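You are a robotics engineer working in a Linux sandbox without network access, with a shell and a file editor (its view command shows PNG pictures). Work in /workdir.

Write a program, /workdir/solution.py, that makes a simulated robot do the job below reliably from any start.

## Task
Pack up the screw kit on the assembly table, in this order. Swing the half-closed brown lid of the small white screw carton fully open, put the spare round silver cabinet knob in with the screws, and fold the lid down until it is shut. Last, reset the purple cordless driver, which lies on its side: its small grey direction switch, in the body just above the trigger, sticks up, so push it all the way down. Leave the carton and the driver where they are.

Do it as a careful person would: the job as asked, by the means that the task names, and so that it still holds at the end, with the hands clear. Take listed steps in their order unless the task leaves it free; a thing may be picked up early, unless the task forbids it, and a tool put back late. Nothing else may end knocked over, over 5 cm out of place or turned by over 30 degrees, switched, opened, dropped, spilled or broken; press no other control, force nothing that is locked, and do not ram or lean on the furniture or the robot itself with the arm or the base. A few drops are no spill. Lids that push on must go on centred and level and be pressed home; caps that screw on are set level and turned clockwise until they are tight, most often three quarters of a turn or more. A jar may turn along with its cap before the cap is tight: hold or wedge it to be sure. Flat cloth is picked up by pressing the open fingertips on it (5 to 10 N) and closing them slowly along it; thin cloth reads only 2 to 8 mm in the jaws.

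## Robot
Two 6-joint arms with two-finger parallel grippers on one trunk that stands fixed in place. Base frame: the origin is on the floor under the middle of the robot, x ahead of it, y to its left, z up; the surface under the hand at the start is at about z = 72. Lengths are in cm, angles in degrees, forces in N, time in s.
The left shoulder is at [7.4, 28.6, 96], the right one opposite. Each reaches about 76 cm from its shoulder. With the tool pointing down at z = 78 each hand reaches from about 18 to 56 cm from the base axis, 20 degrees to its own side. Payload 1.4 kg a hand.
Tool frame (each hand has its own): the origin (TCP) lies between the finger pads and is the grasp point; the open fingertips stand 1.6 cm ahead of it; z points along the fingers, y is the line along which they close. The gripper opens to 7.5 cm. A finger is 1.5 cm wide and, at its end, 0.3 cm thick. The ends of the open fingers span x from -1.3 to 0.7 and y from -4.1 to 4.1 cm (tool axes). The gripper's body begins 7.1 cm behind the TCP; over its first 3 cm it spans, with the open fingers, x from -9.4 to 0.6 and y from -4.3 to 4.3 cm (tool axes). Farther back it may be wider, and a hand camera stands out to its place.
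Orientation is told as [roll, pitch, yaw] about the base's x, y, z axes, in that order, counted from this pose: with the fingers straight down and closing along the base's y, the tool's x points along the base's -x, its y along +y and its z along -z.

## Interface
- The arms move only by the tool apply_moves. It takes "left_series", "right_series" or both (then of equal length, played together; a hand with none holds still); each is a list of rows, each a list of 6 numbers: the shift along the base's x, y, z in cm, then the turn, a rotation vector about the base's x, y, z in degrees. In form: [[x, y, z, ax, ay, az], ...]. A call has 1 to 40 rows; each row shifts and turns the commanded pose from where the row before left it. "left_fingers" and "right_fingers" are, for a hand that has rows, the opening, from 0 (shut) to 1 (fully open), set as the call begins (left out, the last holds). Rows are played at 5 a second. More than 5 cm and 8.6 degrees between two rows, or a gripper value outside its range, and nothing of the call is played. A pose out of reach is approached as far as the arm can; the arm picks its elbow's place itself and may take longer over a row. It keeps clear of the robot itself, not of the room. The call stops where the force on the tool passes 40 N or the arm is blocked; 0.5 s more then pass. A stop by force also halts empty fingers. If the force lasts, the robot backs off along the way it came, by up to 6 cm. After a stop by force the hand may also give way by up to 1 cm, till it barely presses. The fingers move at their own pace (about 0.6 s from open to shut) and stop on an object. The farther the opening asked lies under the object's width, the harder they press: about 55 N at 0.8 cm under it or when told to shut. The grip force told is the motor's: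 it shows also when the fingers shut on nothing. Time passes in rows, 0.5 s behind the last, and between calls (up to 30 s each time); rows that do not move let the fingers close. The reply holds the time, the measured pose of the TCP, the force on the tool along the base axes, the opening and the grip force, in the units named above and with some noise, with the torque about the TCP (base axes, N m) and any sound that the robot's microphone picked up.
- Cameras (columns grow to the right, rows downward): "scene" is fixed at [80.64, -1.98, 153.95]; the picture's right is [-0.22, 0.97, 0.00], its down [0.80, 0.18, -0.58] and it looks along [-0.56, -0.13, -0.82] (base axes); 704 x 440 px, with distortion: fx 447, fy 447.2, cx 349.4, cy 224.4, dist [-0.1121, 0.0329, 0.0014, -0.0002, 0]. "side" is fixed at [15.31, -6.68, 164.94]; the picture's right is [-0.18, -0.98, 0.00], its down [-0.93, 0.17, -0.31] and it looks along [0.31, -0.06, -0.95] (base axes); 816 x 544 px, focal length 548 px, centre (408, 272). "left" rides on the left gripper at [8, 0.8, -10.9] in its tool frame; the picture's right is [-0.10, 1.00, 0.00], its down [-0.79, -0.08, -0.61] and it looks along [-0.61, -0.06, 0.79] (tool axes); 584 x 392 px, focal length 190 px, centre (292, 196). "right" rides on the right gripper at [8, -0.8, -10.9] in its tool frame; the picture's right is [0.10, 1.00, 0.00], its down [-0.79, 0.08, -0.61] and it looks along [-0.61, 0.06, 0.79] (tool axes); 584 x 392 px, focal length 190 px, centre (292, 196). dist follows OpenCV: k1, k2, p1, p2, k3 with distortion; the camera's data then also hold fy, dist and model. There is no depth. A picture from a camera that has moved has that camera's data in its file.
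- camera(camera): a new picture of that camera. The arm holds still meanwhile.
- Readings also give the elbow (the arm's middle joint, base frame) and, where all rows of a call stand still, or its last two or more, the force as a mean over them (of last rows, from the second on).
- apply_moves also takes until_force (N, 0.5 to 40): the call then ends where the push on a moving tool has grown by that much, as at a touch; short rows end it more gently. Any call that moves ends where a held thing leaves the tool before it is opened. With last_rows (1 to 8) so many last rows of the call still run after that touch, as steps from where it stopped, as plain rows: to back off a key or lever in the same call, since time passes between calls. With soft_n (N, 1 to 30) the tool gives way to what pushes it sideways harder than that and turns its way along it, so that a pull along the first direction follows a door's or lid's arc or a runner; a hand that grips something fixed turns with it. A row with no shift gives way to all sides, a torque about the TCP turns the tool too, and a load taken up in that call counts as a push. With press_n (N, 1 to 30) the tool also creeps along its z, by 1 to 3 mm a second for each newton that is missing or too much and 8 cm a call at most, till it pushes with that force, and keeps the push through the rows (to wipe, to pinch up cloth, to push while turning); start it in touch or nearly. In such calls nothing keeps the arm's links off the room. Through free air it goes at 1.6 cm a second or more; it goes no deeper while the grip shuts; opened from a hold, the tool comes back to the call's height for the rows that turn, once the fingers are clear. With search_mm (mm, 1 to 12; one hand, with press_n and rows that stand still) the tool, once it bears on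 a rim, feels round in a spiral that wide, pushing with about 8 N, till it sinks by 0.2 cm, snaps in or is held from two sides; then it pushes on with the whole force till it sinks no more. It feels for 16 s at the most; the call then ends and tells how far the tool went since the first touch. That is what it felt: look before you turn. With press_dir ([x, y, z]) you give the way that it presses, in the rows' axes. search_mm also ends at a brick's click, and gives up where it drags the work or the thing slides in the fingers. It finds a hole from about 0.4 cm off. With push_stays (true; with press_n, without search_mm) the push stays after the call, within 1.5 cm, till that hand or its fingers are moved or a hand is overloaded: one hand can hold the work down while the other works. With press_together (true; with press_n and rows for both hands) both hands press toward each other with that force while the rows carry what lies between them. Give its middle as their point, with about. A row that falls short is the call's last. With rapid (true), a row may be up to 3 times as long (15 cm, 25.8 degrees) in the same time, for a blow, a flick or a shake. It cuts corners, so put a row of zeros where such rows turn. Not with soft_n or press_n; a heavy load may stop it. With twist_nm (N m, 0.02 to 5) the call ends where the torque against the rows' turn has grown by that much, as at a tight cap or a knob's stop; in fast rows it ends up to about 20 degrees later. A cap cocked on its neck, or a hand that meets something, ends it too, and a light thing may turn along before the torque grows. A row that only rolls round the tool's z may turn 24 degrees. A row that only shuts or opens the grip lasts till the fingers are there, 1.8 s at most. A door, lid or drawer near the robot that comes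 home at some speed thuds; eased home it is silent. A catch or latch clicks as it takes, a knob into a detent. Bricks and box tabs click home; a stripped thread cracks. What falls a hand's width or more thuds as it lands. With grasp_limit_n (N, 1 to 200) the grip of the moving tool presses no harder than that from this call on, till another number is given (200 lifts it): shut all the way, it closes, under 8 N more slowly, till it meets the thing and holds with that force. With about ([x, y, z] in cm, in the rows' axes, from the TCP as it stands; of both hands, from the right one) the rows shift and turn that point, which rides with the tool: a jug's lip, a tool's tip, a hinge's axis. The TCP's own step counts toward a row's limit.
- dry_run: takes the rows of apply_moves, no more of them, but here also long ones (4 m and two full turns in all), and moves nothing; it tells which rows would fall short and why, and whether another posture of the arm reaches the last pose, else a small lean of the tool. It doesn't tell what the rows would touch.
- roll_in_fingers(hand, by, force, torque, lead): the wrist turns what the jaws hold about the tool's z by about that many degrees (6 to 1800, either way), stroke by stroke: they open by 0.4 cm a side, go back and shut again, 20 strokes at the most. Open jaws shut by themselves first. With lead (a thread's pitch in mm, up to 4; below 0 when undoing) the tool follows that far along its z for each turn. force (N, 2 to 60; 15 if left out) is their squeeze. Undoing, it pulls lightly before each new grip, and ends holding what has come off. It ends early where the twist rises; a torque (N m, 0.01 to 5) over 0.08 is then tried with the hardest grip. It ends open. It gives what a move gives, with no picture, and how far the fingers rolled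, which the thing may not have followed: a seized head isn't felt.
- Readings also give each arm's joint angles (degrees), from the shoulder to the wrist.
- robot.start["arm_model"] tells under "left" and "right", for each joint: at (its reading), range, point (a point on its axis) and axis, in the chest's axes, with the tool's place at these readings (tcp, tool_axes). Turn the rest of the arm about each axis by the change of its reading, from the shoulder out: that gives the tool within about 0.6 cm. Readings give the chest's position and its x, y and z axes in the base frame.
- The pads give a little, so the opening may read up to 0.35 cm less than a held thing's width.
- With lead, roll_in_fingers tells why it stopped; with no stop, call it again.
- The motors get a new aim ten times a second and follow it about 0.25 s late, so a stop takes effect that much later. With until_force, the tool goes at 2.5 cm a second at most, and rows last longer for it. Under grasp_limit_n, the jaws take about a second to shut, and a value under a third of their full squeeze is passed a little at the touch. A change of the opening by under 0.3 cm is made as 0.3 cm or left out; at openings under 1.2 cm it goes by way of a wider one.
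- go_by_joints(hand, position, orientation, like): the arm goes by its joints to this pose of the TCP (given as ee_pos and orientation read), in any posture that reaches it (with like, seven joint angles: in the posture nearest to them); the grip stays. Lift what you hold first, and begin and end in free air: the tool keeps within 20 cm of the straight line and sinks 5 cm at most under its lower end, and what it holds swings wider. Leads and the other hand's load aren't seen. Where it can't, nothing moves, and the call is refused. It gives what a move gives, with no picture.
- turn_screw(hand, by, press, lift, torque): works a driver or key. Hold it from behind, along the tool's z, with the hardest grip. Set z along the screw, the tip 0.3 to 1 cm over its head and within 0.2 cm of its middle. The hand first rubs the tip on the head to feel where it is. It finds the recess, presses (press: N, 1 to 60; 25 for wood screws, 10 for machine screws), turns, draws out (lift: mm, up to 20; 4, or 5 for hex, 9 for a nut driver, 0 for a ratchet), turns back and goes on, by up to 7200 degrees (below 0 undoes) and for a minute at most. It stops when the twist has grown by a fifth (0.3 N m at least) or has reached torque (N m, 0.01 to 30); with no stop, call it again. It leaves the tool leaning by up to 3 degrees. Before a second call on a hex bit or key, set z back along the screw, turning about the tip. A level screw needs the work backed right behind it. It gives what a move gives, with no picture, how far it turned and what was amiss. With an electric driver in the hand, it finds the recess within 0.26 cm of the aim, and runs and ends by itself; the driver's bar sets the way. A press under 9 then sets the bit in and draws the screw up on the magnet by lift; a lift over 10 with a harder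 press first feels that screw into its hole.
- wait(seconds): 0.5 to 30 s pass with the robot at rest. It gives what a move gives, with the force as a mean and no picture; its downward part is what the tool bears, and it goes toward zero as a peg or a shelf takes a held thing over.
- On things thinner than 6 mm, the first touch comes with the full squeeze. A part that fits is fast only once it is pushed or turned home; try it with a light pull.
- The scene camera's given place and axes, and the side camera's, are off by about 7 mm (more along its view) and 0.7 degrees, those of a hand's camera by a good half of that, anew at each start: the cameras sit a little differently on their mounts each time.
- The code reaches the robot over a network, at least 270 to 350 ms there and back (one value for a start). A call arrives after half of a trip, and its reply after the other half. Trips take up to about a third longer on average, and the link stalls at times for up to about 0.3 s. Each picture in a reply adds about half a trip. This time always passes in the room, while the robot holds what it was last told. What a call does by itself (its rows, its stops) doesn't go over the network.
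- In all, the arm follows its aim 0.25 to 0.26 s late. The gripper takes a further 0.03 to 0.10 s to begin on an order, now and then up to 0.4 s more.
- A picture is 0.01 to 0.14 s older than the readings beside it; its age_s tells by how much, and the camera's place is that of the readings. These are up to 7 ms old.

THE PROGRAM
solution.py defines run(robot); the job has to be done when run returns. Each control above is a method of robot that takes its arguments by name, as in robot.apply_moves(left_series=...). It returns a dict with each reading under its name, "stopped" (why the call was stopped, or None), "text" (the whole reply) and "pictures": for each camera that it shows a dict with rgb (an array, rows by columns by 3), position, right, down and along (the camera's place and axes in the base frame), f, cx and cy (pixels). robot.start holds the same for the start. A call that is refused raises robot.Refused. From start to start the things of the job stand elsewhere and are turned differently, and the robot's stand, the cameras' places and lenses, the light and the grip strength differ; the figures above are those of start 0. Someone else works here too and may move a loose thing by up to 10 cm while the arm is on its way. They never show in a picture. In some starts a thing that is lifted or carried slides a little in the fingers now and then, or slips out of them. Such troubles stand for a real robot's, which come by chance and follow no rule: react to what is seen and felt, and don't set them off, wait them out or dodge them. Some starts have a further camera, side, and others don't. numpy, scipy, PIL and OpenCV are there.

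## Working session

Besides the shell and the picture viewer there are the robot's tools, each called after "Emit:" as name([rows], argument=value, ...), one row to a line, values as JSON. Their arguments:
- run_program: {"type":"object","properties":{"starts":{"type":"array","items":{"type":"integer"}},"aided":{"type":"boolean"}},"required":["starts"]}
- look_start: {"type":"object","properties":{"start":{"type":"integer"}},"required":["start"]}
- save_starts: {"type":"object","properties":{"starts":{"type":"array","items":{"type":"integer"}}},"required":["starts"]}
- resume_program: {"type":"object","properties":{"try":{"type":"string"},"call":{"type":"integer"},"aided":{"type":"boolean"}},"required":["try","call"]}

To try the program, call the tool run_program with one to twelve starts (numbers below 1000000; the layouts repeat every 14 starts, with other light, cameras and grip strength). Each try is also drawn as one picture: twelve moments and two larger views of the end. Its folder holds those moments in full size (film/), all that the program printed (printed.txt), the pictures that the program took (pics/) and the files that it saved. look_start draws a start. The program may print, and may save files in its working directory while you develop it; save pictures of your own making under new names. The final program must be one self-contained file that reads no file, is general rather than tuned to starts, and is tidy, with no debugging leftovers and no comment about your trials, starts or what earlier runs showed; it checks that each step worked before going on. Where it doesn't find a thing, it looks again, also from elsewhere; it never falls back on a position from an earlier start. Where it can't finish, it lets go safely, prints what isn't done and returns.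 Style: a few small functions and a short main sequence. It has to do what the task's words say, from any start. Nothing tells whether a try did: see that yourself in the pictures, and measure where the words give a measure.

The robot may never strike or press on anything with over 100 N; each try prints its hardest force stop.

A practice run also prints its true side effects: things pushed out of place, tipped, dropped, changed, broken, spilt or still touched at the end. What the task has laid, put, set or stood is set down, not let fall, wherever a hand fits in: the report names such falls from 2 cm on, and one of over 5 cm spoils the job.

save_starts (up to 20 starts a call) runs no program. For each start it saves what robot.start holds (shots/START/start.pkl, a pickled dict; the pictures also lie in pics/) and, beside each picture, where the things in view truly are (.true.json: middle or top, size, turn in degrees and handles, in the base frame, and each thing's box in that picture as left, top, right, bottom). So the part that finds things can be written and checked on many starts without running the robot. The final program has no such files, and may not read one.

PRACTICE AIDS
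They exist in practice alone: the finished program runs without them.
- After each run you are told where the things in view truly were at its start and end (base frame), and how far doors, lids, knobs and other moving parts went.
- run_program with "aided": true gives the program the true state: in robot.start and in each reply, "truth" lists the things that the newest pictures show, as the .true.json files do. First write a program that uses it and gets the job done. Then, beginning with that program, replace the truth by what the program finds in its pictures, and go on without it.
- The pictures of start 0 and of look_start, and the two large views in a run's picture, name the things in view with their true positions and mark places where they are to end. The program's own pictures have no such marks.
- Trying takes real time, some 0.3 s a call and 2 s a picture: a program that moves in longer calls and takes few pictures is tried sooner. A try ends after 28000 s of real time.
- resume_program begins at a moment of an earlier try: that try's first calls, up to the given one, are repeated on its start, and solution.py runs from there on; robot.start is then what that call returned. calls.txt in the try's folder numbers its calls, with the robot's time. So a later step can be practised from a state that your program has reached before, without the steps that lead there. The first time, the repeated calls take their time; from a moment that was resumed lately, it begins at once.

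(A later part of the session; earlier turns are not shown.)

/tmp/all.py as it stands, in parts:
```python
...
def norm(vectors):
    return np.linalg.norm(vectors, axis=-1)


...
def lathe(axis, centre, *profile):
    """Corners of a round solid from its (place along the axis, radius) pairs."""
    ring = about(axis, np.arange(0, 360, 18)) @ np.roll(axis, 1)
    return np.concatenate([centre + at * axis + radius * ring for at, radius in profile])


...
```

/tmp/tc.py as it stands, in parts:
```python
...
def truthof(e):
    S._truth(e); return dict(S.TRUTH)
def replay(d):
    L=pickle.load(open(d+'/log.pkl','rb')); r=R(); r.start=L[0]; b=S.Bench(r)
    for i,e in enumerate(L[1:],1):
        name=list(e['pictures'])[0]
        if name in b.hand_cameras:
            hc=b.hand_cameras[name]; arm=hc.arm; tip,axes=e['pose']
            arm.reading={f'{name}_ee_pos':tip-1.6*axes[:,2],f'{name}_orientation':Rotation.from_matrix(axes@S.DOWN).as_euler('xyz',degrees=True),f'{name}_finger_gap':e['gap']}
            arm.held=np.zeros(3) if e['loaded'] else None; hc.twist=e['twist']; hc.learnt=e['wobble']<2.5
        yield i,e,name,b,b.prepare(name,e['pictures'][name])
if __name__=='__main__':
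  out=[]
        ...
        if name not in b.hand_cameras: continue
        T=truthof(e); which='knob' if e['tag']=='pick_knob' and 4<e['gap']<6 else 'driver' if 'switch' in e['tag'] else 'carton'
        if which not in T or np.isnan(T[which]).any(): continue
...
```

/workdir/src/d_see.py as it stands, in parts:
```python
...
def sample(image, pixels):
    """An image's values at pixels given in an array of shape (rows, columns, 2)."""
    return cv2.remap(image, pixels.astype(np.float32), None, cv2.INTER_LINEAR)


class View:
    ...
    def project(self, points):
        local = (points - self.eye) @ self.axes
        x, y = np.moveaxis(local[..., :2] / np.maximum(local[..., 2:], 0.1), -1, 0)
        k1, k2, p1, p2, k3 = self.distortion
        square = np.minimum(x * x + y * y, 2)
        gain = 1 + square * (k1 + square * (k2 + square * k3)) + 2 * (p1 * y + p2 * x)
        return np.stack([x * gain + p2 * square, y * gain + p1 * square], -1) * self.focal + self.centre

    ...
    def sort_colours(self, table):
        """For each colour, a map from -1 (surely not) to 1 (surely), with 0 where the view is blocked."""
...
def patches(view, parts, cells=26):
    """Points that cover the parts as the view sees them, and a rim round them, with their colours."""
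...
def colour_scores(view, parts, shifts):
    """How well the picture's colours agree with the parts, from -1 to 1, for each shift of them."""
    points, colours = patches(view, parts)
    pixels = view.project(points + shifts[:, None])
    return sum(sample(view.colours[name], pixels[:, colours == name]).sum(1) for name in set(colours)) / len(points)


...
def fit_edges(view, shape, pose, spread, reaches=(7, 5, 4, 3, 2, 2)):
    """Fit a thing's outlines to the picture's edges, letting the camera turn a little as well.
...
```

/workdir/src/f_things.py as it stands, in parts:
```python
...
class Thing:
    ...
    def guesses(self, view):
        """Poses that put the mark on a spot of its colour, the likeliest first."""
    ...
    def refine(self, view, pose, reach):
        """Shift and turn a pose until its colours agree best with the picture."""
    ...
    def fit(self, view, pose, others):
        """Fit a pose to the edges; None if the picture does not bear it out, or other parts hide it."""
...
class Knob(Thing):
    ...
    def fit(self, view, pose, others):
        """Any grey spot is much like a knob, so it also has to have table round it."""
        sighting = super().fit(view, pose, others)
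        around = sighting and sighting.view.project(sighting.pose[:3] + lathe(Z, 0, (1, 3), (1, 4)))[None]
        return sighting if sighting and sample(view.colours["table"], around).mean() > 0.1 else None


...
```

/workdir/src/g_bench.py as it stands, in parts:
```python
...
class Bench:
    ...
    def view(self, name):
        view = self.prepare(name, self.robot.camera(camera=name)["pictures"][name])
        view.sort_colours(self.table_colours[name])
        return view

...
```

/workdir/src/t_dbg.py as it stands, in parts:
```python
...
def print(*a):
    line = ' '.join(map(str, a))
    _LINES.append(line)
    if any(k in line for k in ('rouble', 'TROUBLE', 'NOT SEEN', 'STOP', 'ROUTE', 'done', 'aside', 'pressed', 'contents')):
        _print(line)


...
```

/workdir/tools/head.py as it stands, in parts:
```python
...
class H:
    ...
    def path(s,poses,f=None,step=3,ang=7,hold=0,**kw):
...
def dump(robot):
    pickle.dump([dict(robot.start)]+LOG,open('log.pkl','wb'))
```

View /workdir/runs/023_start115/film.png

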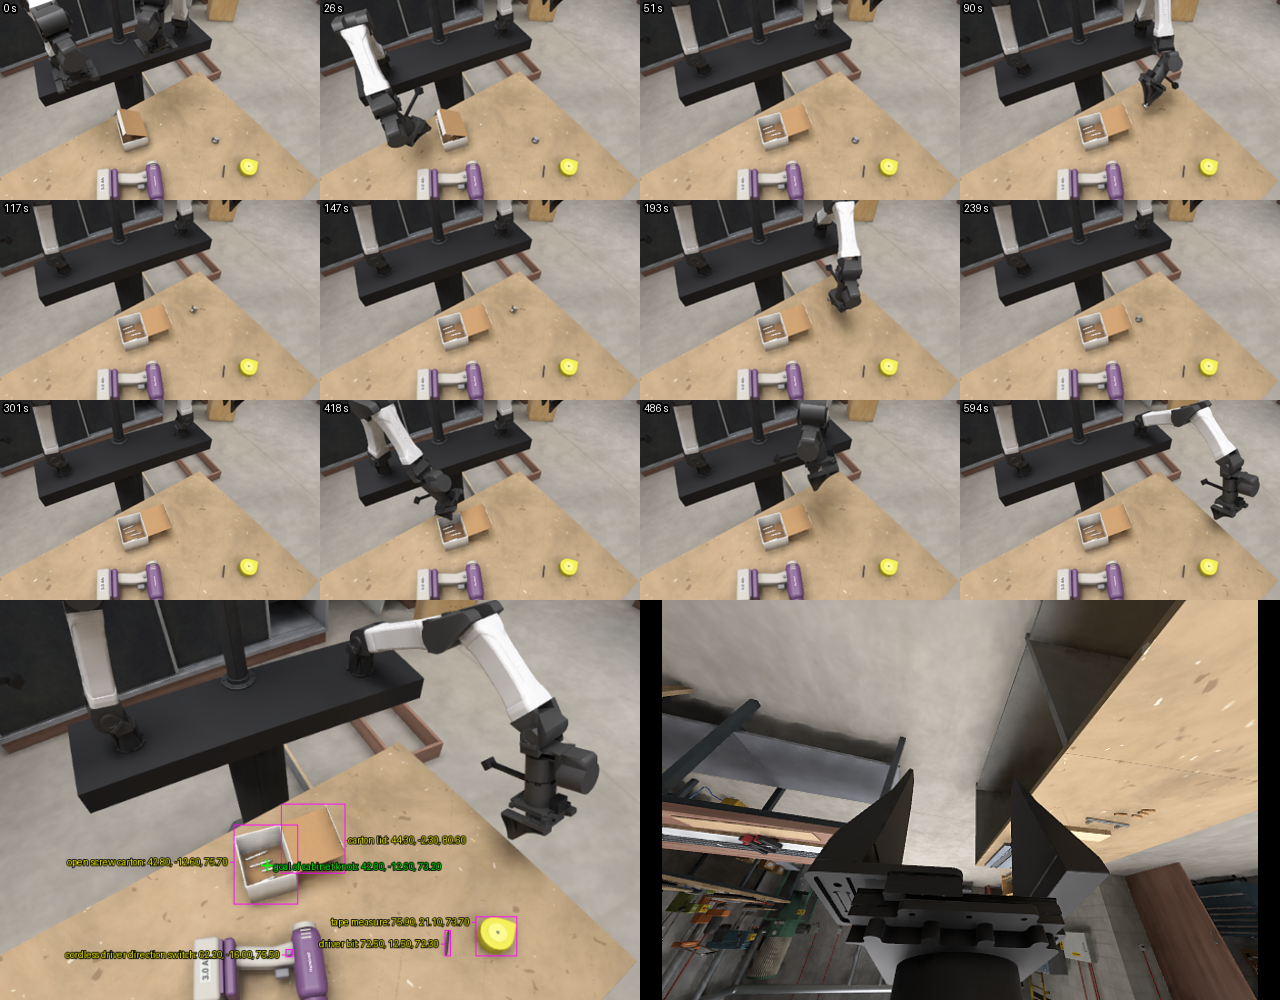

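```bash
cd /workdir && cat > /tmp/kd.py <<'E'
import sys; sys.path.insert(0,'/tmp')
from tc import *
import copy
from multiprocessing import Pool
def without(view, parts, margin):
    v=copy.copy(view); v.free=view.free.copy()
    for part in parts:
        if part.colour is None: continue
        pts=(part.corners[:,None]+margin*np.r_[np.eye(3),-np.eye(3)]).reshape(-1,3)
        if ((pts-view.eye)@view.axes[:,2]).min()<1: continue
        cv2.fillConvexPoly(v.free,cv2.convexHull(np.clip(view.project(pts),-3000,3000).astype(np.int32)),0)
    v.colours={k:c*v.free for k,c in view.colours.items()}
    return v
def feats(k,view,pose):
    pose,v,edges=S.fit_edges(view,k.shape,pose,[2,2,0.6,5,0.001],k.reaches)
    parts=k.shape(pose); pts,col=S.patches(v,parts); px=v.project(pts)[None]
    free=S.sample(v.free,px)[0]; ins=col!='table'
    m=lambda name,w:(S.sample(v.colours[name],px)[0]*w).sum()/max((free*w).sum(),1)
    ring=v.project(pose[:3]+S.lathe(S.Z,0,(1,3),(1,4),(1,5)))[None]; fr=S.sample(v.free,ring)[0]
    L=S.sample(v.shades[...,0],px)[0]
    return pose,dict(shown=free[ins].mean(),steel=m('steel',ins),white=m('white',ins),dark=m('dark',ins),tin=m('table',ins),rim=m('table',~ins),ring=S.sample(v.colours['table'],ring).sum()/max(fr.sum(),1),ringshown=fr.mean(),edges=edges,
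        colour=S.colour_scores(v,parts,np.zeros((1,3)))[0]/max(free.mean(),0.4),std=L[ins].std(),size=v.focal[0]*3.2/S.norm(pose[:3]-v.eye))
def job(d):
    out=[]; lastk=None
    for i,e,name,b,v in replay(d):
        T=truthof(e)
        if 'knob' in T: lastk=T['knob']
        if e.get('loaded') or any(k in e['tag'] for k in('switch','packed')): continue
        v.sort_colours(b.table_colours[name])
        b.carton.lid_known=True
        for th in (b.driver,b.carton):
            if th.name in T and not np.isnan(T[th.name]).any(): th.pose=T[th.name].copy()
            elif e['known'][th.name] is not None: th.pose=e['known'][th.name]
        hover=e['tag']=='pick_knob' and 4<e.get('gap',0)<6
        parts=[]
        for th in (b.carton,b.driver):
            if th.pose is None: continue
            s=None if hover else th.fit(v,th.refine(v,th.pose,3.0),S.FURNITURE)
            if s and name in b.hand_cameras: v=s.view
            parts+=th.shape(s.pose if s else th.pose)
        v2=without(v,parts,0.5); k=b.knob
        cands=[k.refine(v2,p,0.9) for p in k.guesses(v2)]
        seeded=lastk is not None and 'knob' in T
        if seeded: cands.append(k.refine(v2,np.r_[lastk[:2],72,0,0],2.0))
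        for j,p in enumerate(cands):
            pose,f=feats(k,v2,p)
            f.update(d=d,i=i,name=name,hover=hover,pose=pose,true=lastk,seed=seeded and j==len(cands)-1,err=S.norm(pose[:2]-lastk[:2]) if lastk is not None else 99)
            c,r=v.project(pose[:3]+S.Z).astype(int); h=int(f['size']*1.5)
            f['crop']=cv2.resize(np.pad(v.rgb,((400,400),(400,400),(0,0)))[np.clip(r,-200,700)+400-h:np.clip(r,-200,700)+400+h,np.clip(c,-200,900)+400-h:np.clip(c,-200,900)+400+h],(90,90),interpolation=cv2.INTER_CUBIC)
            out.append(f)
    return out
if __name__=='__main__':
    ds=sorted(glob.glob('runs/01[2-9]_*')+glob.glob('runs/02*'))
    ds=[d for d in ds if glob.glob(d+'/log.pkl')]
    with Pool(2) as p: R=p.map(job,ds,1)
    pickle.dump(sum(R,[]),open('/tmp/kd.pkl','wb')); print(len(ds),sum(map(len,R)))
E
time OMP_NUM_THREADS=1 OPENBLAS_NUM_THREADS=1 python3 /tmp/kd.py 2>&1 | tail -5
```

```text
35 2197
real	5m2.601s
user	9m28.442s
sys	0m27.198s
```

```bash
cd /workdir && cat > /tmp/ka.py <<'E'
import pickle,numpy as np,cv2
np.set_printoptions(precision=2,suppress=True,linewidth=200)
D=pickle.load(open('/tmp/kd.pkl','rb'))
keys=['shown','steel','white','dark','tin','rim','ring','ringshown','edges','colour','std']
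for f in D:
    f['pos']=f['err']<(3 if not f['hover'] else 1.5); f['neg']=f['err']>5
for nm,sel in (('fixed',lambda f:f['name'] in('scene','side')),('hand',lambda f:f['name'] not in('scene','side') and not f['hover']),('hover',lambda f:f['hover'])):
    for lab in('pos','neg'):
        A=np.array([[f[k] for k in keys] for f in D if sel(f) and f[lab] and f['shown']>0.6])
        print(nm,lab,len(A)); print('   ',keys)
        for q in ((0,2,10,50) if lab=='pos' else (50,90,98,100)): print('   ',q,np.percentile(A,q,axis=0))
E
python3 /tmp/ka.py
```

```text
fixed pos 175
    ['shown', 'steel', 'white', 'dark', 'tin', 'rim', 'ring', 'ringshown', 'edges', 'colour', 'std']
    0 [ 0.94  0.17 -0.55 -0.61 -0.84  0.55  0.94  0.62  0.44  0.42  0.17]
    2 [ 0.99  0.38 -0.15 -0.52 -0.84  0.6   0.96  0.7   0.54  0.53  0.21]
    10 [ 1.    0.64  0.34 -0.43 -0.76  0.69  0.99  0.89  0.84  0.74  0.26]
    50 [ 1.    0.83  0.71 -0.35 -0.71  0.72  1.    1.    0.86  0.79  0.29]
fixed neg 340
    ['shown', 'steel', 'white', 'dark', 'tin', 'rim', 'ring', 'ringshown', 'edges', 'colour', 'std']
    50 [ 1.    0.97  0.93 -0.89 -0.94 -0.51 -0.2   1.    0.34  0.44  0.15]
    90 [ 1.    0.99  0.98  0.94 -0.74 -0.24  0.15  1.    0.5   0.53  1.45]
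    98 [ 1.    1.    0.99  1.   -0.39 -0.04  0.31  1.    0.61  0.57  2.06]
    100 [ 1.    1.    1.    1.   -0.31  0.43  0.62  1.    0.72  0.59  2.26]
hand pos 265
    ['shown', 'steel', 'white', 'dark', 'tin', 'rim', 'ring', 'ringshown', 'edges', 'colour', 'std']
    0 [ 0.62 -0.04 -0.53 -0.83 -0.89  0.23  0.45  0.43  0.    0.38  0.15]
    2 [ 0.81  0.26 -0.37 -0.61 -0.82  0.33  0.77  0.59  0.3   0.48  0.19]
    10 [ 0.93  0.45  0.03 -0.49 -0.7   0.51  0.79  0.62  0.44  0.57  0.23]
    50 [ 1.    0.74  0.55 -0.14 -0.55  0.71  0.94  0.84  0.82  0.71  0.31]
hand neg 784
    ['shown', 'steel', 'white', 'dark', 'tin', 'rim', 'ring', 'ringshown', 'edges', 'colour', 'std']
    50 [ 0.97  0.98  0.96 -1.   -0.96 -0.49 -0.1   0.63  0.25  0.52  0.13]
    90 [ 1.    1.    0.99  0.59 -0.87 -0.31  0.25  1.    0.41  0.59  1.99]
    98 [ 1.    1.    1.    0.99 -0.66  0.26  0.64  1.    0.52  0.63  2.22]
    100 [1.   1.   1.   1.   0.84 0.97 1.   1.   0.72 0.74 2.49]
hover pos 104
    ['shown', 'steel', 'white', 'dark', 'tin', 'rim', 'ring', 'ringshown', 'edges', 'colour', 'std']
    0 [ 0.79  0.46 -0.01 -0.55 -0.83  0.59  0.81  0.68  0.28  0.59  0.23]
    2 [ 0.81  0.46  0.02 -0.52 -0.82  0.62  0.84  0.72  0.36  0.6   0.23]
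    10 [ 1.    0.6   0.24 -0.4  -0.71  0.75  0.9   0.82  0.6   0.69  0.27]
    50 [ 1.    0.75  0.57 -0.16 -0.57  0.87  1.    0.93  0.79  0.8   0.36]
hover neg 216
    ['shown', 'steel', 'white', 'dark', 'tin', 'rim', 'ring', 'ringshown', 'edges', 'colour', 'std']
    50 [ 1.    0.55  0.25 -0.45 -0.28  0.15  0.49  0.89  0.32  0.44  0.28]
    90 [1.   0.99 0.99 0.37 0.5  0.9  1.   1.   0.61 0.63 1.11]
    98 [1.   1.   1.   0.96 0.8  0.97 1.   1.   0.72 0.67 2.02]
    100 [1.   1.   1.   1.   0.99 1.   1.   1.   0.82 0.87 2.42]
```

```bash
cd /workdir && cat >> /tmp/ka.py <<'E'
def ok(f): return f['shown']>0.6 and f['ring']>0.7 and f['ringshown']>0.35 and f['colour']>0.45 and f['edges']>0.28 and f['tin']<-0.1
FP=[f for f in D if f['neg'] and ok(f)]; FN=[f for f in D if f['pos'] and not ok(f) and f['shown']>0.6]
print(len(FP),len(FN))
def sheet(F,fn):
    t=[]
    for n,f in enumerate(F[:60]):
        print(n,f['d'][5:],f['i'],f['name'],f['hover'],f['seed'],f['pose'].round(0),np.array([f[k] for k in keys]))
        c=f['crop'].copy(); cv2.putText(c,str(n),(2,12),0,0.4,(255,0,0)); t.append(c)
    while len(t)%12: t.append(np.zeros((90,90,3),np.uint8))
    return np.vstack([np.hstack(t[i:i+12]) for i in range(0,len(t),12)])
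cv2.imwrite('view/a.png',np.vstack([sheet(FP,0),sheet(FN,0)])[...,::-1])
E
python3 /tmp/ka.py | sed -n '37,$p'
```

```text
10 58
0 012_start9 15 left True False [ 69.   5.  72. 243. 107.] [ 1.    0.54  0.26 -0.18 -0.27  0.79  0.7   1.    0.42  0.63  0.35]
1 012_start9 19 left True False [ 69.   5.  72. 241. 107.] [ 1.    0.52  0.25 -0.27 -0.26  0.69  0.71  1.    0.58  0.58  0.35]
2 012_start9 21 left True True [69.  5. 73. -2.  0.] [ 1.    0.69  0.43 -0.35 -0.45  0.13  0.73  0.99  0.81  0.46  0.36]
3 012_start9 23 left True True [69.  5. 73.  4.  0.] [ 1.    0.71  0.46 -0.36 -0.49  0.13  0.75  1.    0.75  0.47  0.35]
4 012_start9 35 left True False [ 69.   5.  72. 335. 107.] [ 1.    0.55  0.25 -0.14 -0.29  0.82  0.71  1.    0.66  0.65  0.37]
5 012_start9 35 left True True [69.  5. 73. -2.  0.] [ 1.    0.69  0.44 -0.37 -0.45  0.14  0.74  1.    0.78  0.46  0.33]
6 012_start9 43 left True False [ 69.   5.  72. 333. 107.] [ 1.    0.53  0.22 -0.13 -0.26  0.78  0.71  1.    0.46  0.62  0.37]
7 012_start9 45 left True False [ 69.   5.  72. 235. 107.] [ 1.    0.53  0.24 -0.24 -0.26  0.66  0.7   1.    0.5   0.58  0.35]
8 012_start9 45 left True False [ 69.   5.  72. 241. 107.] [ 1.    0.52  0.24 -0.25 -0.26  0.69  0.71  1.    0.45  0.59  0.35]
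9 022_start103 54 left True False [ 47.  -3.  72.  88. 107.] [ 0.73  0.59  0.2  -0.1  -0.2   0.4   0.71  0.48  0.42  0.52  0.16]
0 017_start110 4 left False True [ 59.  10.  72.  30. 107.] [ 0.62  0.56  0.21 -0.02 -0.22  0.99  1.    0.82  0.    0.72  0.47]
1 021_start100 5 scene False True [ 52.   8.  72.  26. 107.] [ 1.    0.2  -0.51  0.48  0.51  0.87  0.99  1.    0.63  0.48  0.17]
2 021_start100 9 scene False True [ 52.   8.  72.   2. 107.] [ 1.    0.17 -0.55  0.53  0.55  0.74  0.98  1.    0.54  0.42  0.17]
3 022_start103 13 left False True [ 46.  13.  72. 118. 107.] [ 0.94  0.44 -0.08  0.34  0.08  0.67  1.    0.63  0.75  0.52  0.29]
4 022_start103 15 left False False [ 45.  12.  72. 242. 107.] [ 1.    0.5   0.05  0.25 -0.05  0.75  1.    0.95  0.43  0.61  0.3 ]
5 022_start103 15 left False True [ 45.  12.  72. 242. 107.] [ 1.    0.5   0.06  0.24 -0.06  0.75  1.    0.95  0.4   0.61  0.3 ]
6 022_start103 20 left True False [ 45.  12.  72. 243. 107.] [ 1.    0.47  0.04  0.3  -0.04  0.83  1.    0.9   0.28  0.63  0.26]
7 022_start103 20 left True True [ 45.  12.  72. 244. 107.] [ 1.    0.47  0.05  0.26 -0.05  0.88  1.    0.9   0.35  0.65  0.26]
8 022_start103 29 left False False [ 46.  14.  72. 244. 107.] [ 1.    0.36  0.03 -0.21 -0.03  0.86  1.    0.72  0.3   0.57  0.33]
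9 022_start103 29 left False True [ 46.  13.  72. 144. 107.] [ 0.98  0.41 -0.07  0.21  0.07  0.65  1.    0.66  0.52  0.5   0.31]
10 022_start103 31 left False True [ 46.  13.  72. 242. 107.] [ 1.    0.59  0.25  0.06 -0.25  0.93  1.    1.    0.28  0.75  0.3 ]
11 022_start103 37 left False False [ 46.  13.  72. 120. 107.] [ 0.91  0.42 -0.11  0.39  0.11  0.67  1.    0.62  0.79  0.5   0.28]
12 022_start103 37 left False True [ 46.  13.  72. 145. 107.] [ 0.96  0.38 -0.08  0.25  0.08  0.68  1.    0.63  0.65  0.49  0.3 ]
13 022_start103 41 left False False [ 46.  13.  72. 124. 107.] [ 1.    0.48  0.06  0.12 -0.06  0.77  1.    0.83  0.74  0.6   0.32]
14 022_start103 41 left False True [ 46.  13.  72. 124. 107.] [ 1.    0.48  0.03  0.18 -0.04  0.71  1.    0.83  0.68  0.58  0.32]
15 022_start103 44 right True False [ 45.  13.  72. 121. 107.] [ 1.    0.46  0.05  0.11 -0.07  0.78  0.97  1.    0.82  0.59  0.36]
16 022_start103 44 right True True [ 45.  13.  72. 121. 107.] [ 1.    0.46  0.05  0.11 -0.08  0.77  0.97  1.    0.76  0.59  0.36]
17 022_start103 50 left False False [ 45.  14.  72. 244. 107.] [ 0.99  0.36  0.04 -0.15 -0.04  0.85  1.    0.71  0.44  0.56  0.33]
18 022_start103 50 left False True [ 45.  14.  72.   1. 107.] [ 1.    0.31 -0.08  0.01  0.08  0.86  1.    0.7   0.5   0.54  0.33]
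19 022_start103 52 left False False [ 46.  12.  72. 244. 107.] [ 1.    0.44 -0.05  0.26  0.05  0.71  1.    0.98  0.39  0.56  0.28]
20 022_start103 52 left False True [ 46.  12.  72. 244. 107.] [ 1.    0.44 -0.05  0.25  0.05  0.71  1.    0.98  0.39  0.56  0.28]
21 022_start103 57 left False False [ 46.  13.  72. 120. 107.] [ 0.96  0.45 -0.04  0.33  0.04  0.67  1.    0.67  0.81  0.53  0.29]
22 022_start103 57 left False True [ 46.  13.  72. 120. 107.] [ 0.95  0.45 -0.05  0.33  0.04  0.61  1.    0.66  0.81  0.51  0.29]
23 022_start103 59 left False False [ 46.  12.  72. 245. 107.] [ 1.    0.48 -0.    0.3   0.    0.71  1.    0.97  0.41  0.58  0.32]
24 022_start103 59 left False True [ 46.  12.  72. 245. 107.] [ 1.    0.49  0.04  0.25 -0.04  0.74  1.    0.98  0.33  0.61  0.32]
25 022_start103 61 left False False [ 46.  13.  72. 124. 107.] [ 1.    0.5   0.07  0.13 -0.08  0.74  1.    0.79  0.72  0.59  0.34]
26 022_start103 61 left False True [ 46.  13.  72. 124. 107.] [ 1.    0.5   0.07  0.14 -0.08  0.74  1.    0.79  0.67  0.6   0.34]
27 022_start103 66 left False False [ 46.  13.  72. 144. 107.] [ 0.96  0.42 -0.05  0.22  0.05  0.74  1.    0.67  0.48  0.54  0.31]
28 022_start103 66 left False True [ 46.  13.  72. 144. 107.] [ 0.97  0.41 -0.06  0.22  0.06  0.72  1.    0.67  0.52  0.53  0.31]
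29 022_start103 72 left True False [ 46.  12.  72. 240. 107.] [ 1.    0.46 -0.01  0.3   0.01  0.87  1.    0.92  0.41  0.63  0.23]
30 022_start103 72 left True True [ 46.  12.  72. 242. 107.] [ 1.    0.51  0.08  0.23 -0.08  0.93  1.    0.92  0.3   0.69  0.24]
31 022_start103 78 left False False [ 45.  13.  72. 241. 107.] [ 0.98  0.45 -0.02  0.26  0.02  0.85  1.    0.69  0.42  0.61  0.31]
32 022_start103 78 left False True [ 46.  13.  72. 145. 107.] [ 0.99  0.35 -0.15  0.28  0.15  0.69  1.    0.66  0.54  0.48  0.29]
33 022_start103 82 left False False [ 46.  13.  72. 125. 107.] [ 1.    0.48  0.04  0.15 -0.04  0.71  1.    0.83  0.68  0.57  0.33]
34 022_start103 82 left False True [ 46.  13.  72. 125. 107.] [ 1.    0.48  0.04  0.15 -0.04  0.71  1.    0.83  0.68  0.57  0.33]
35 022_start103 87 left False False [ 45.  13.  72.   4. 107.] [ 1.    0.35 -0.2   0.39  0.2   0.74  1.    0.68  0.49  0.51  0.29]
36 022_start103 87 left False True [ 45.  13.  72. 145. 107.] [ 0.99  0.36 -0.14  0.29  0.14  0.65  1.    0.66  0.65  0.47  0.29]
37 022_start103 89 left False False [ 45.  12.  72. 244. 107.] [ 1.    0.51  0.08  0.27 -0.09  0.81  1.    0.98  0.35  0.65  0.29]
38 022_start103 89 left False True [ 45.  12.  72. 243. 107.] [ 1.    0.52  0.1   0.24 -0.1   0.85  1.    0.98  0.27  0.67  0.29]
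39 022_start103 91 left False False [ 46.  14.  72. 124. 107.] [ 1.    0.49  0.05  0.15 -0.05  0.72  1.    0.78  0.74  0.59  0.32]
40 022_start103 91 left False True [ 46.  14.  72. 124. 107.] [ 1.    0.48  0.02  0.19 -0.03  0.7   1.    0.78  0.74  0.57  0.32]
41 022_start108 9 right False True [ 55.  -9.  72. 214. 107.] [ 0.73  0.61  0.38 -0.71 -0.39  0.87  0.97  0.43  0.    0.69  0.21]
42 023_start115 13 left True False [ 43.  16.  72. 145. 107.] [ 1.    0.48  0.02  0.35 -0.02  0.92  0.98  0.93  0.49  0.67  0.25]
43 023_start115 13 left True True [ 43.  16.  72. 146. 107.] [ 1.    0.48  0.01  0.35 -0.01  0.92  0.98  0.93  0.44  0.68  0.26]
44 023_start115 44 right False True [ 45.   0.  72.  65. 107.] [ 0.89  0.37 -0.29  0.99  0.03  0.62  0.45  0.65  0.62  0.46  0.23]
45 023_start124 7 scene False True [ 43.  18.  72.  87. 107.] [ 1.    0.38 -0.13  0.31  0.13  0.91  1.    1.    0.49  0.61  0.19]
46 023_start124 31 scene False False [ 66.   4.  72.  95. 107.] [ 1.    0.46  0.01  0.11 -0.01  0.68  0.99  1.    0.5   0.56  0.29]
47 023_start124 31 scene False True [ 66.   4.  72.  95. 107.] [ 1.    0.44 -0.01  0.11  0.01  0.66  1.    1.    0.55  0.54  0.29]
48 023_start124 32 side False False [ 66.   4.  72. 214. 107.] [ 1.    0.37 -0.17  0.23  0.16  0.71  1.    1.    0.55  0.52  0.21]
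49 023_start124 32 side False True [ 66.   4.  72. 215. 107.] [ 1.    0.36 -0.18  0.23  0.16  0.73  1.    1.    0.44  0.52  0.21]
50 023_start124 33 right False False [ 65.   5.  72. 209. 107.] [ 1.    0.18 -0.53  0.25  0.53  0.78  0.99  0.89  0.46  0.44  0.15]
51 023_start124 33 right False True [ 65.   5.  72. 211. 107.] [ 1.    0.19 -0.42  0.15  0.42  0.9   1.    0.93  0.43  0.49  0.18]
52 023_start124 34 left False False [ 66.   4.  72. 181. 107.] [ 1.    0.26 -0.4   0.17  0.36  0.83  1.    1.    0.61  0.49  0.21]
53 023_start124 34 left False True [ 66.   4.  72. 181. 107.] [ 1.    0.25 -0.41  0.18  0.37  0.82  1.    1.    0.62  0.48  0.21]
54 023_start124 36 left False False [ 66.   4.  72. 205. 107.] [ 1.    0.31 -0.22 -0.11  0.21  0.87  1.    1.    0.44  0.56  0.22]
55 023_start124 36 left False True [ 66.   4.  72. 207. 107.] [ 1.    0.28 -0.28 -0.16  0.25  0.81  1.    1.    0.52  0.51  0.21]
56 023_start124 37 right False False [ 66.   5.  72. 119. 107.] [ 1.   -0.04 -0.46 -0.11  0.45  0.92  1.    1.    0.32  0.38  0.29]
57 023_start124 37 right False True [ 66.   5.  72. 116. 107.] [ 1.   -0.03 -0.43 -0.16  0.42  0.94  1.    1.    0.38  0.39  0.29]
```

View /workdir/view/a.png

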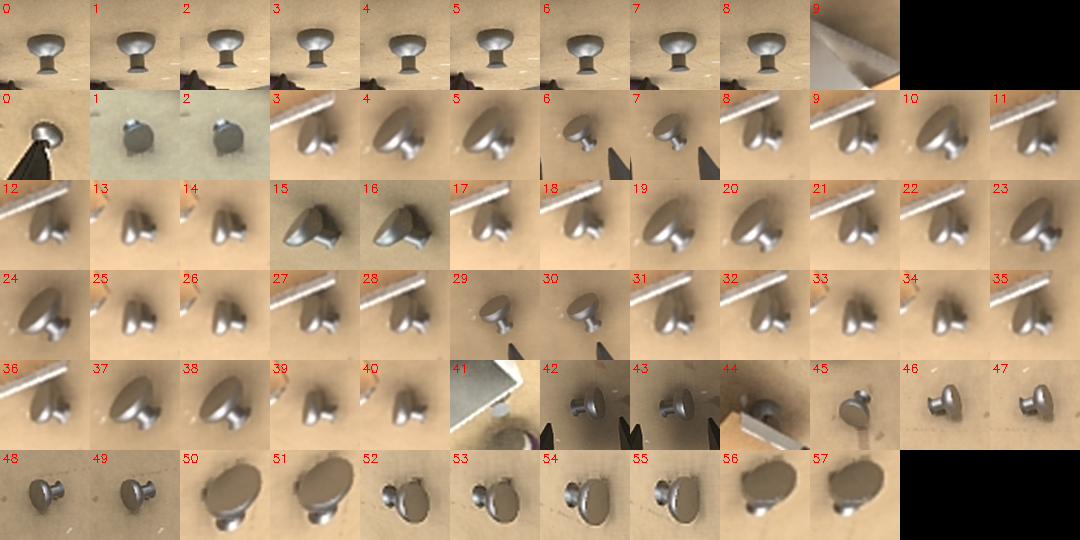

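```bash
cd /workdir && sed -i "s/ and f\['tin'\]<-0.1/ and f['steel']>0.25 and '012_start9' not in f['d']/; s/and f\['shown'\]>0.6\]\$/and f['shown']>0.6 and '012_start9' not in f['d']]/" /tmp/ka.py && python3 /tmp/ka.py | sed -n '37,$p'
```

```text
1 11
0 022_start103 54 left True False [ 47.  -3.  72.  88. 107.] [ 0.73  0.59  0.2  -0.1  -0.2   0.4   0.71  0.48  0.42  0.52  0.16]
0 017_start110 4 left False True [ 59.  10.  72.  30. 107.] [ 0.62  0.56  0.21 -0.02 -0.22  0.99  1.    0.82  0.    0.72  0.47]
1 021_start100 5 scene False True [ 52.   8.  72.  26. 107.] [ 1.    0.2  -0.51  0.48  0.51  0.87  0.99  1.    0.63  0.48  0.17]
2 021_start100 9 scene False True [ 52.   8.  72.   2. 107.] [ 1.    0.17 -0.55  0.53  0.55  0.74  0.98  1.    0.54  0.42  0.17]
3 022_start103 31 left False True [ 46.  13.  72. 242. 107.] [ 1.    0.59  0.25  0.06 -0.25  0.93  1.    1.    0.28  0.75  0.3 ]
4 022_start103 89 left False True [ 45.  12.  72. 243. 107.] [ 1.    0.52  0.1   0.24 -0.1   0.85  1.    0.98  0.27  0.67  0.29]
5 022_start108 9 right False True [ 55.  -9.  72. 214. 107.] [ 0.73  0.61  0.38 -0.71 -0.39  0.87  0.97  0.43  0.    0.69  0.21]
6 023_start115 44 right False True [ 45.   0.  72.  65. 107.] [ 0.89  0.37 -0.29  0.99  0.03  0.62  0.45  0.65  0.62  0.46  0.23]
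7 023_start124 33 right False False [ 65.   5.  72. 209. 107.] [ 1.    0.18 -0.53  0.25  0.53  0.78  0.99  0.89  0.46  0.44  0.15]
8 023_start124 33 right False True [ 65.   5.  72. 211. 107.] [ 1.    0.19 -0.42  0.15  0.42  0.9   1.    0.93  0.43  0.49  0.18]
9 023_start124 37 right False False [ 66.   5.  72. 119. 107.] [ 1.   -0.04 -0.46 -0.11  0.45  0.92  1.    1.    0.32  0.38  0.29]
10 023_start124 37 right False True [ 66.   5.  72. 116. 107.] [ 1.   -0.03 -0.43 -0.16  0.42  0.94  1.    1.    0.38  0.39  0.29]
```

View /workdir/view/a.png

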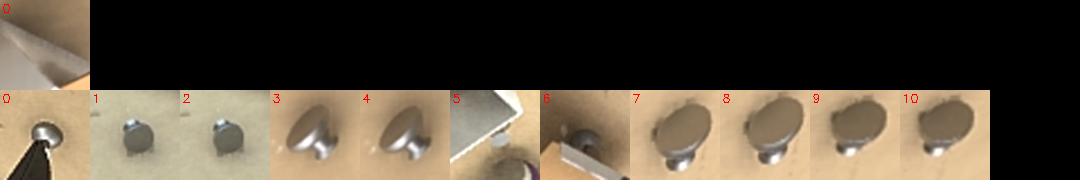

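```bash
cd /workdir && cat > /tmp/kb.py <<'E'
import pickle,numpy as np
D=pickle.load(open('/tmp/kd.pkl','rb'))
D=[f for f in D if '012_start9' not in f['d']]
for ring in (0.4,0.5,0.6,0.65,0.7,0.75):
  for col,ed in ((0.45,0.25),(0.42,0.25),(0.45,0.3)):
    ok=lambda f:f['shown']>0.6 and f['ring']>ring and f['ringshown']>0.35 and f['colour']>col and f['edges']>ed
    ok2=lambda f:ok(f) and f['steel']>0.15
    print(ring,col,ed,[(sum(f['err']>5 and o(f) for f in D), sum(f['err']<1.5 and f['shown']>0.6 and not o(f) for f in D)) for o in (ok,ok2)])
E
python3 /tmp/kb.py; cat /tmp/pl.py
```

```text
0.4 0.45 0.25 [(np.int64(14), np.int64(5)), (np.int64(14), np.int64(5))]
0.4 0.42 0.25 [(np.int64(15), np.int64(4)), (np.int64(15), np.int64(4))]
0.4 0.45 0.3 [(np.int64(12), np.int64(9)), (np.int64(12), np.int64(9))]
0.5 0.45 0.25 [(np.int64(5), np.int64(6)), (np.int64(5), np.int64(6))]
0.5 0.42 0.25 [(np.int64(5), np.int64(5)), (np.int64(5), np.int64(5))]
0.5 0.45 0.3 [(np.int64(4), np.int64(10)), (np.int64(4), np.int64(10))]
0.6 0.45 0.25 [(np.int64(4), np.int64(6)), (np.int64(4), np.int64(6))]
0.6 0.42 0.25 [(np.int64(4), np.int64(5)), (np.int64(4), np.int64(5))]
0.6 0.45 0.3 [(np.int64(3), np.int64(10)), (np.int64(3), np.int64(10))]
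0.65 0.45 0.25 [(np.int64(2), np.int64(6)), (np.int64(2), np.int64(6))]
0.65 0.42 0.25 [(np.int64(2), np.int64(5)), (np.int64(2), np.int64(5))]
0.65 0.45 0.3 [(np.int64(1), np.int64(10)), (np.int64(1), np.int64(10))]
0.7 0.45 0.25 [(np.int64(2), np.int64(6)), (np.int64(2), np.int64(6))]
0.7 0.42 0.25 [(np.int64(2), np.int64(5)), (np.int64(2), np.int64(5))]
0.7 0.45 0.3 [(np.int64(1), np.int64(10)), (np.int64(1), np.int64(10))]
0.75 0.45 0.25 [(np.int64(1), np.int64(6)), (np.int64(1), np.int64(6))]
0.75 0.42 0.25 [(np.int64(1), np.int64(5)), (np.int64(1), np.int64(5))]
0.75 0.45 0.3 [(np.int64(0), np.int64(10)), (np.int64(0), np.int64(10))]
import sys;sys.path.insert(0,'/workdir/tools')
from lab import *
class FR:
    def __init__(s,n):s.start=start(n)
def show(tag,course,arms):
    t=time.time();w=plan(arms,course)
    if w is None:print(f'{tag} NONE',end=' | ');return
    sc,arm,poses=w;T=np.array([p[0] for p in poses]);A=np.array([p[1] for p in poses]);j=arm.joints(T,A)
    print(f'{tag} {arm.name[0]} {sc:4.1f} sk{arm.slack(T,A).min():3.0f} sl{slant(A[0,:,2]):3.0f} eye{slant(A[0]@(5*Z-CAMERA)):3.0f} {j[0,4]:3.0f}{j[0,5]:5.0f}',end=' | ');return w
for n in range(14):
    b=Bench(FR(n));T=truth(n);T.setdefault('driver',np.array([{1:67.2}.get(n%14,62.2),{7:-21,13:-21}.get(n%14,-16),72,-18,.8]))
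    for th in b.things:th.pose=np.nan_to_num(T[th.name],nan=.8)
    print(f'{n:2}',end=' ')
    show('g45',grasping(b.knob.pose,b.parts_with_lid(45,b.knob)),b.arms)
    b.carton.pose[4]=170
    w=show('g170',grasping(b.knob.pose,b.parts(b.knob)),b.arms)
    if w:
        tip,ax=w[2][2];w[1].held=(middle_of(b.knob.parts)-tip)@ax;show('place',placing(b),[w[1]])
    b.knob.pose=None
    b.carton.pose[4]=125;show('shut',sweeping(b,0),b.arms);print()
```

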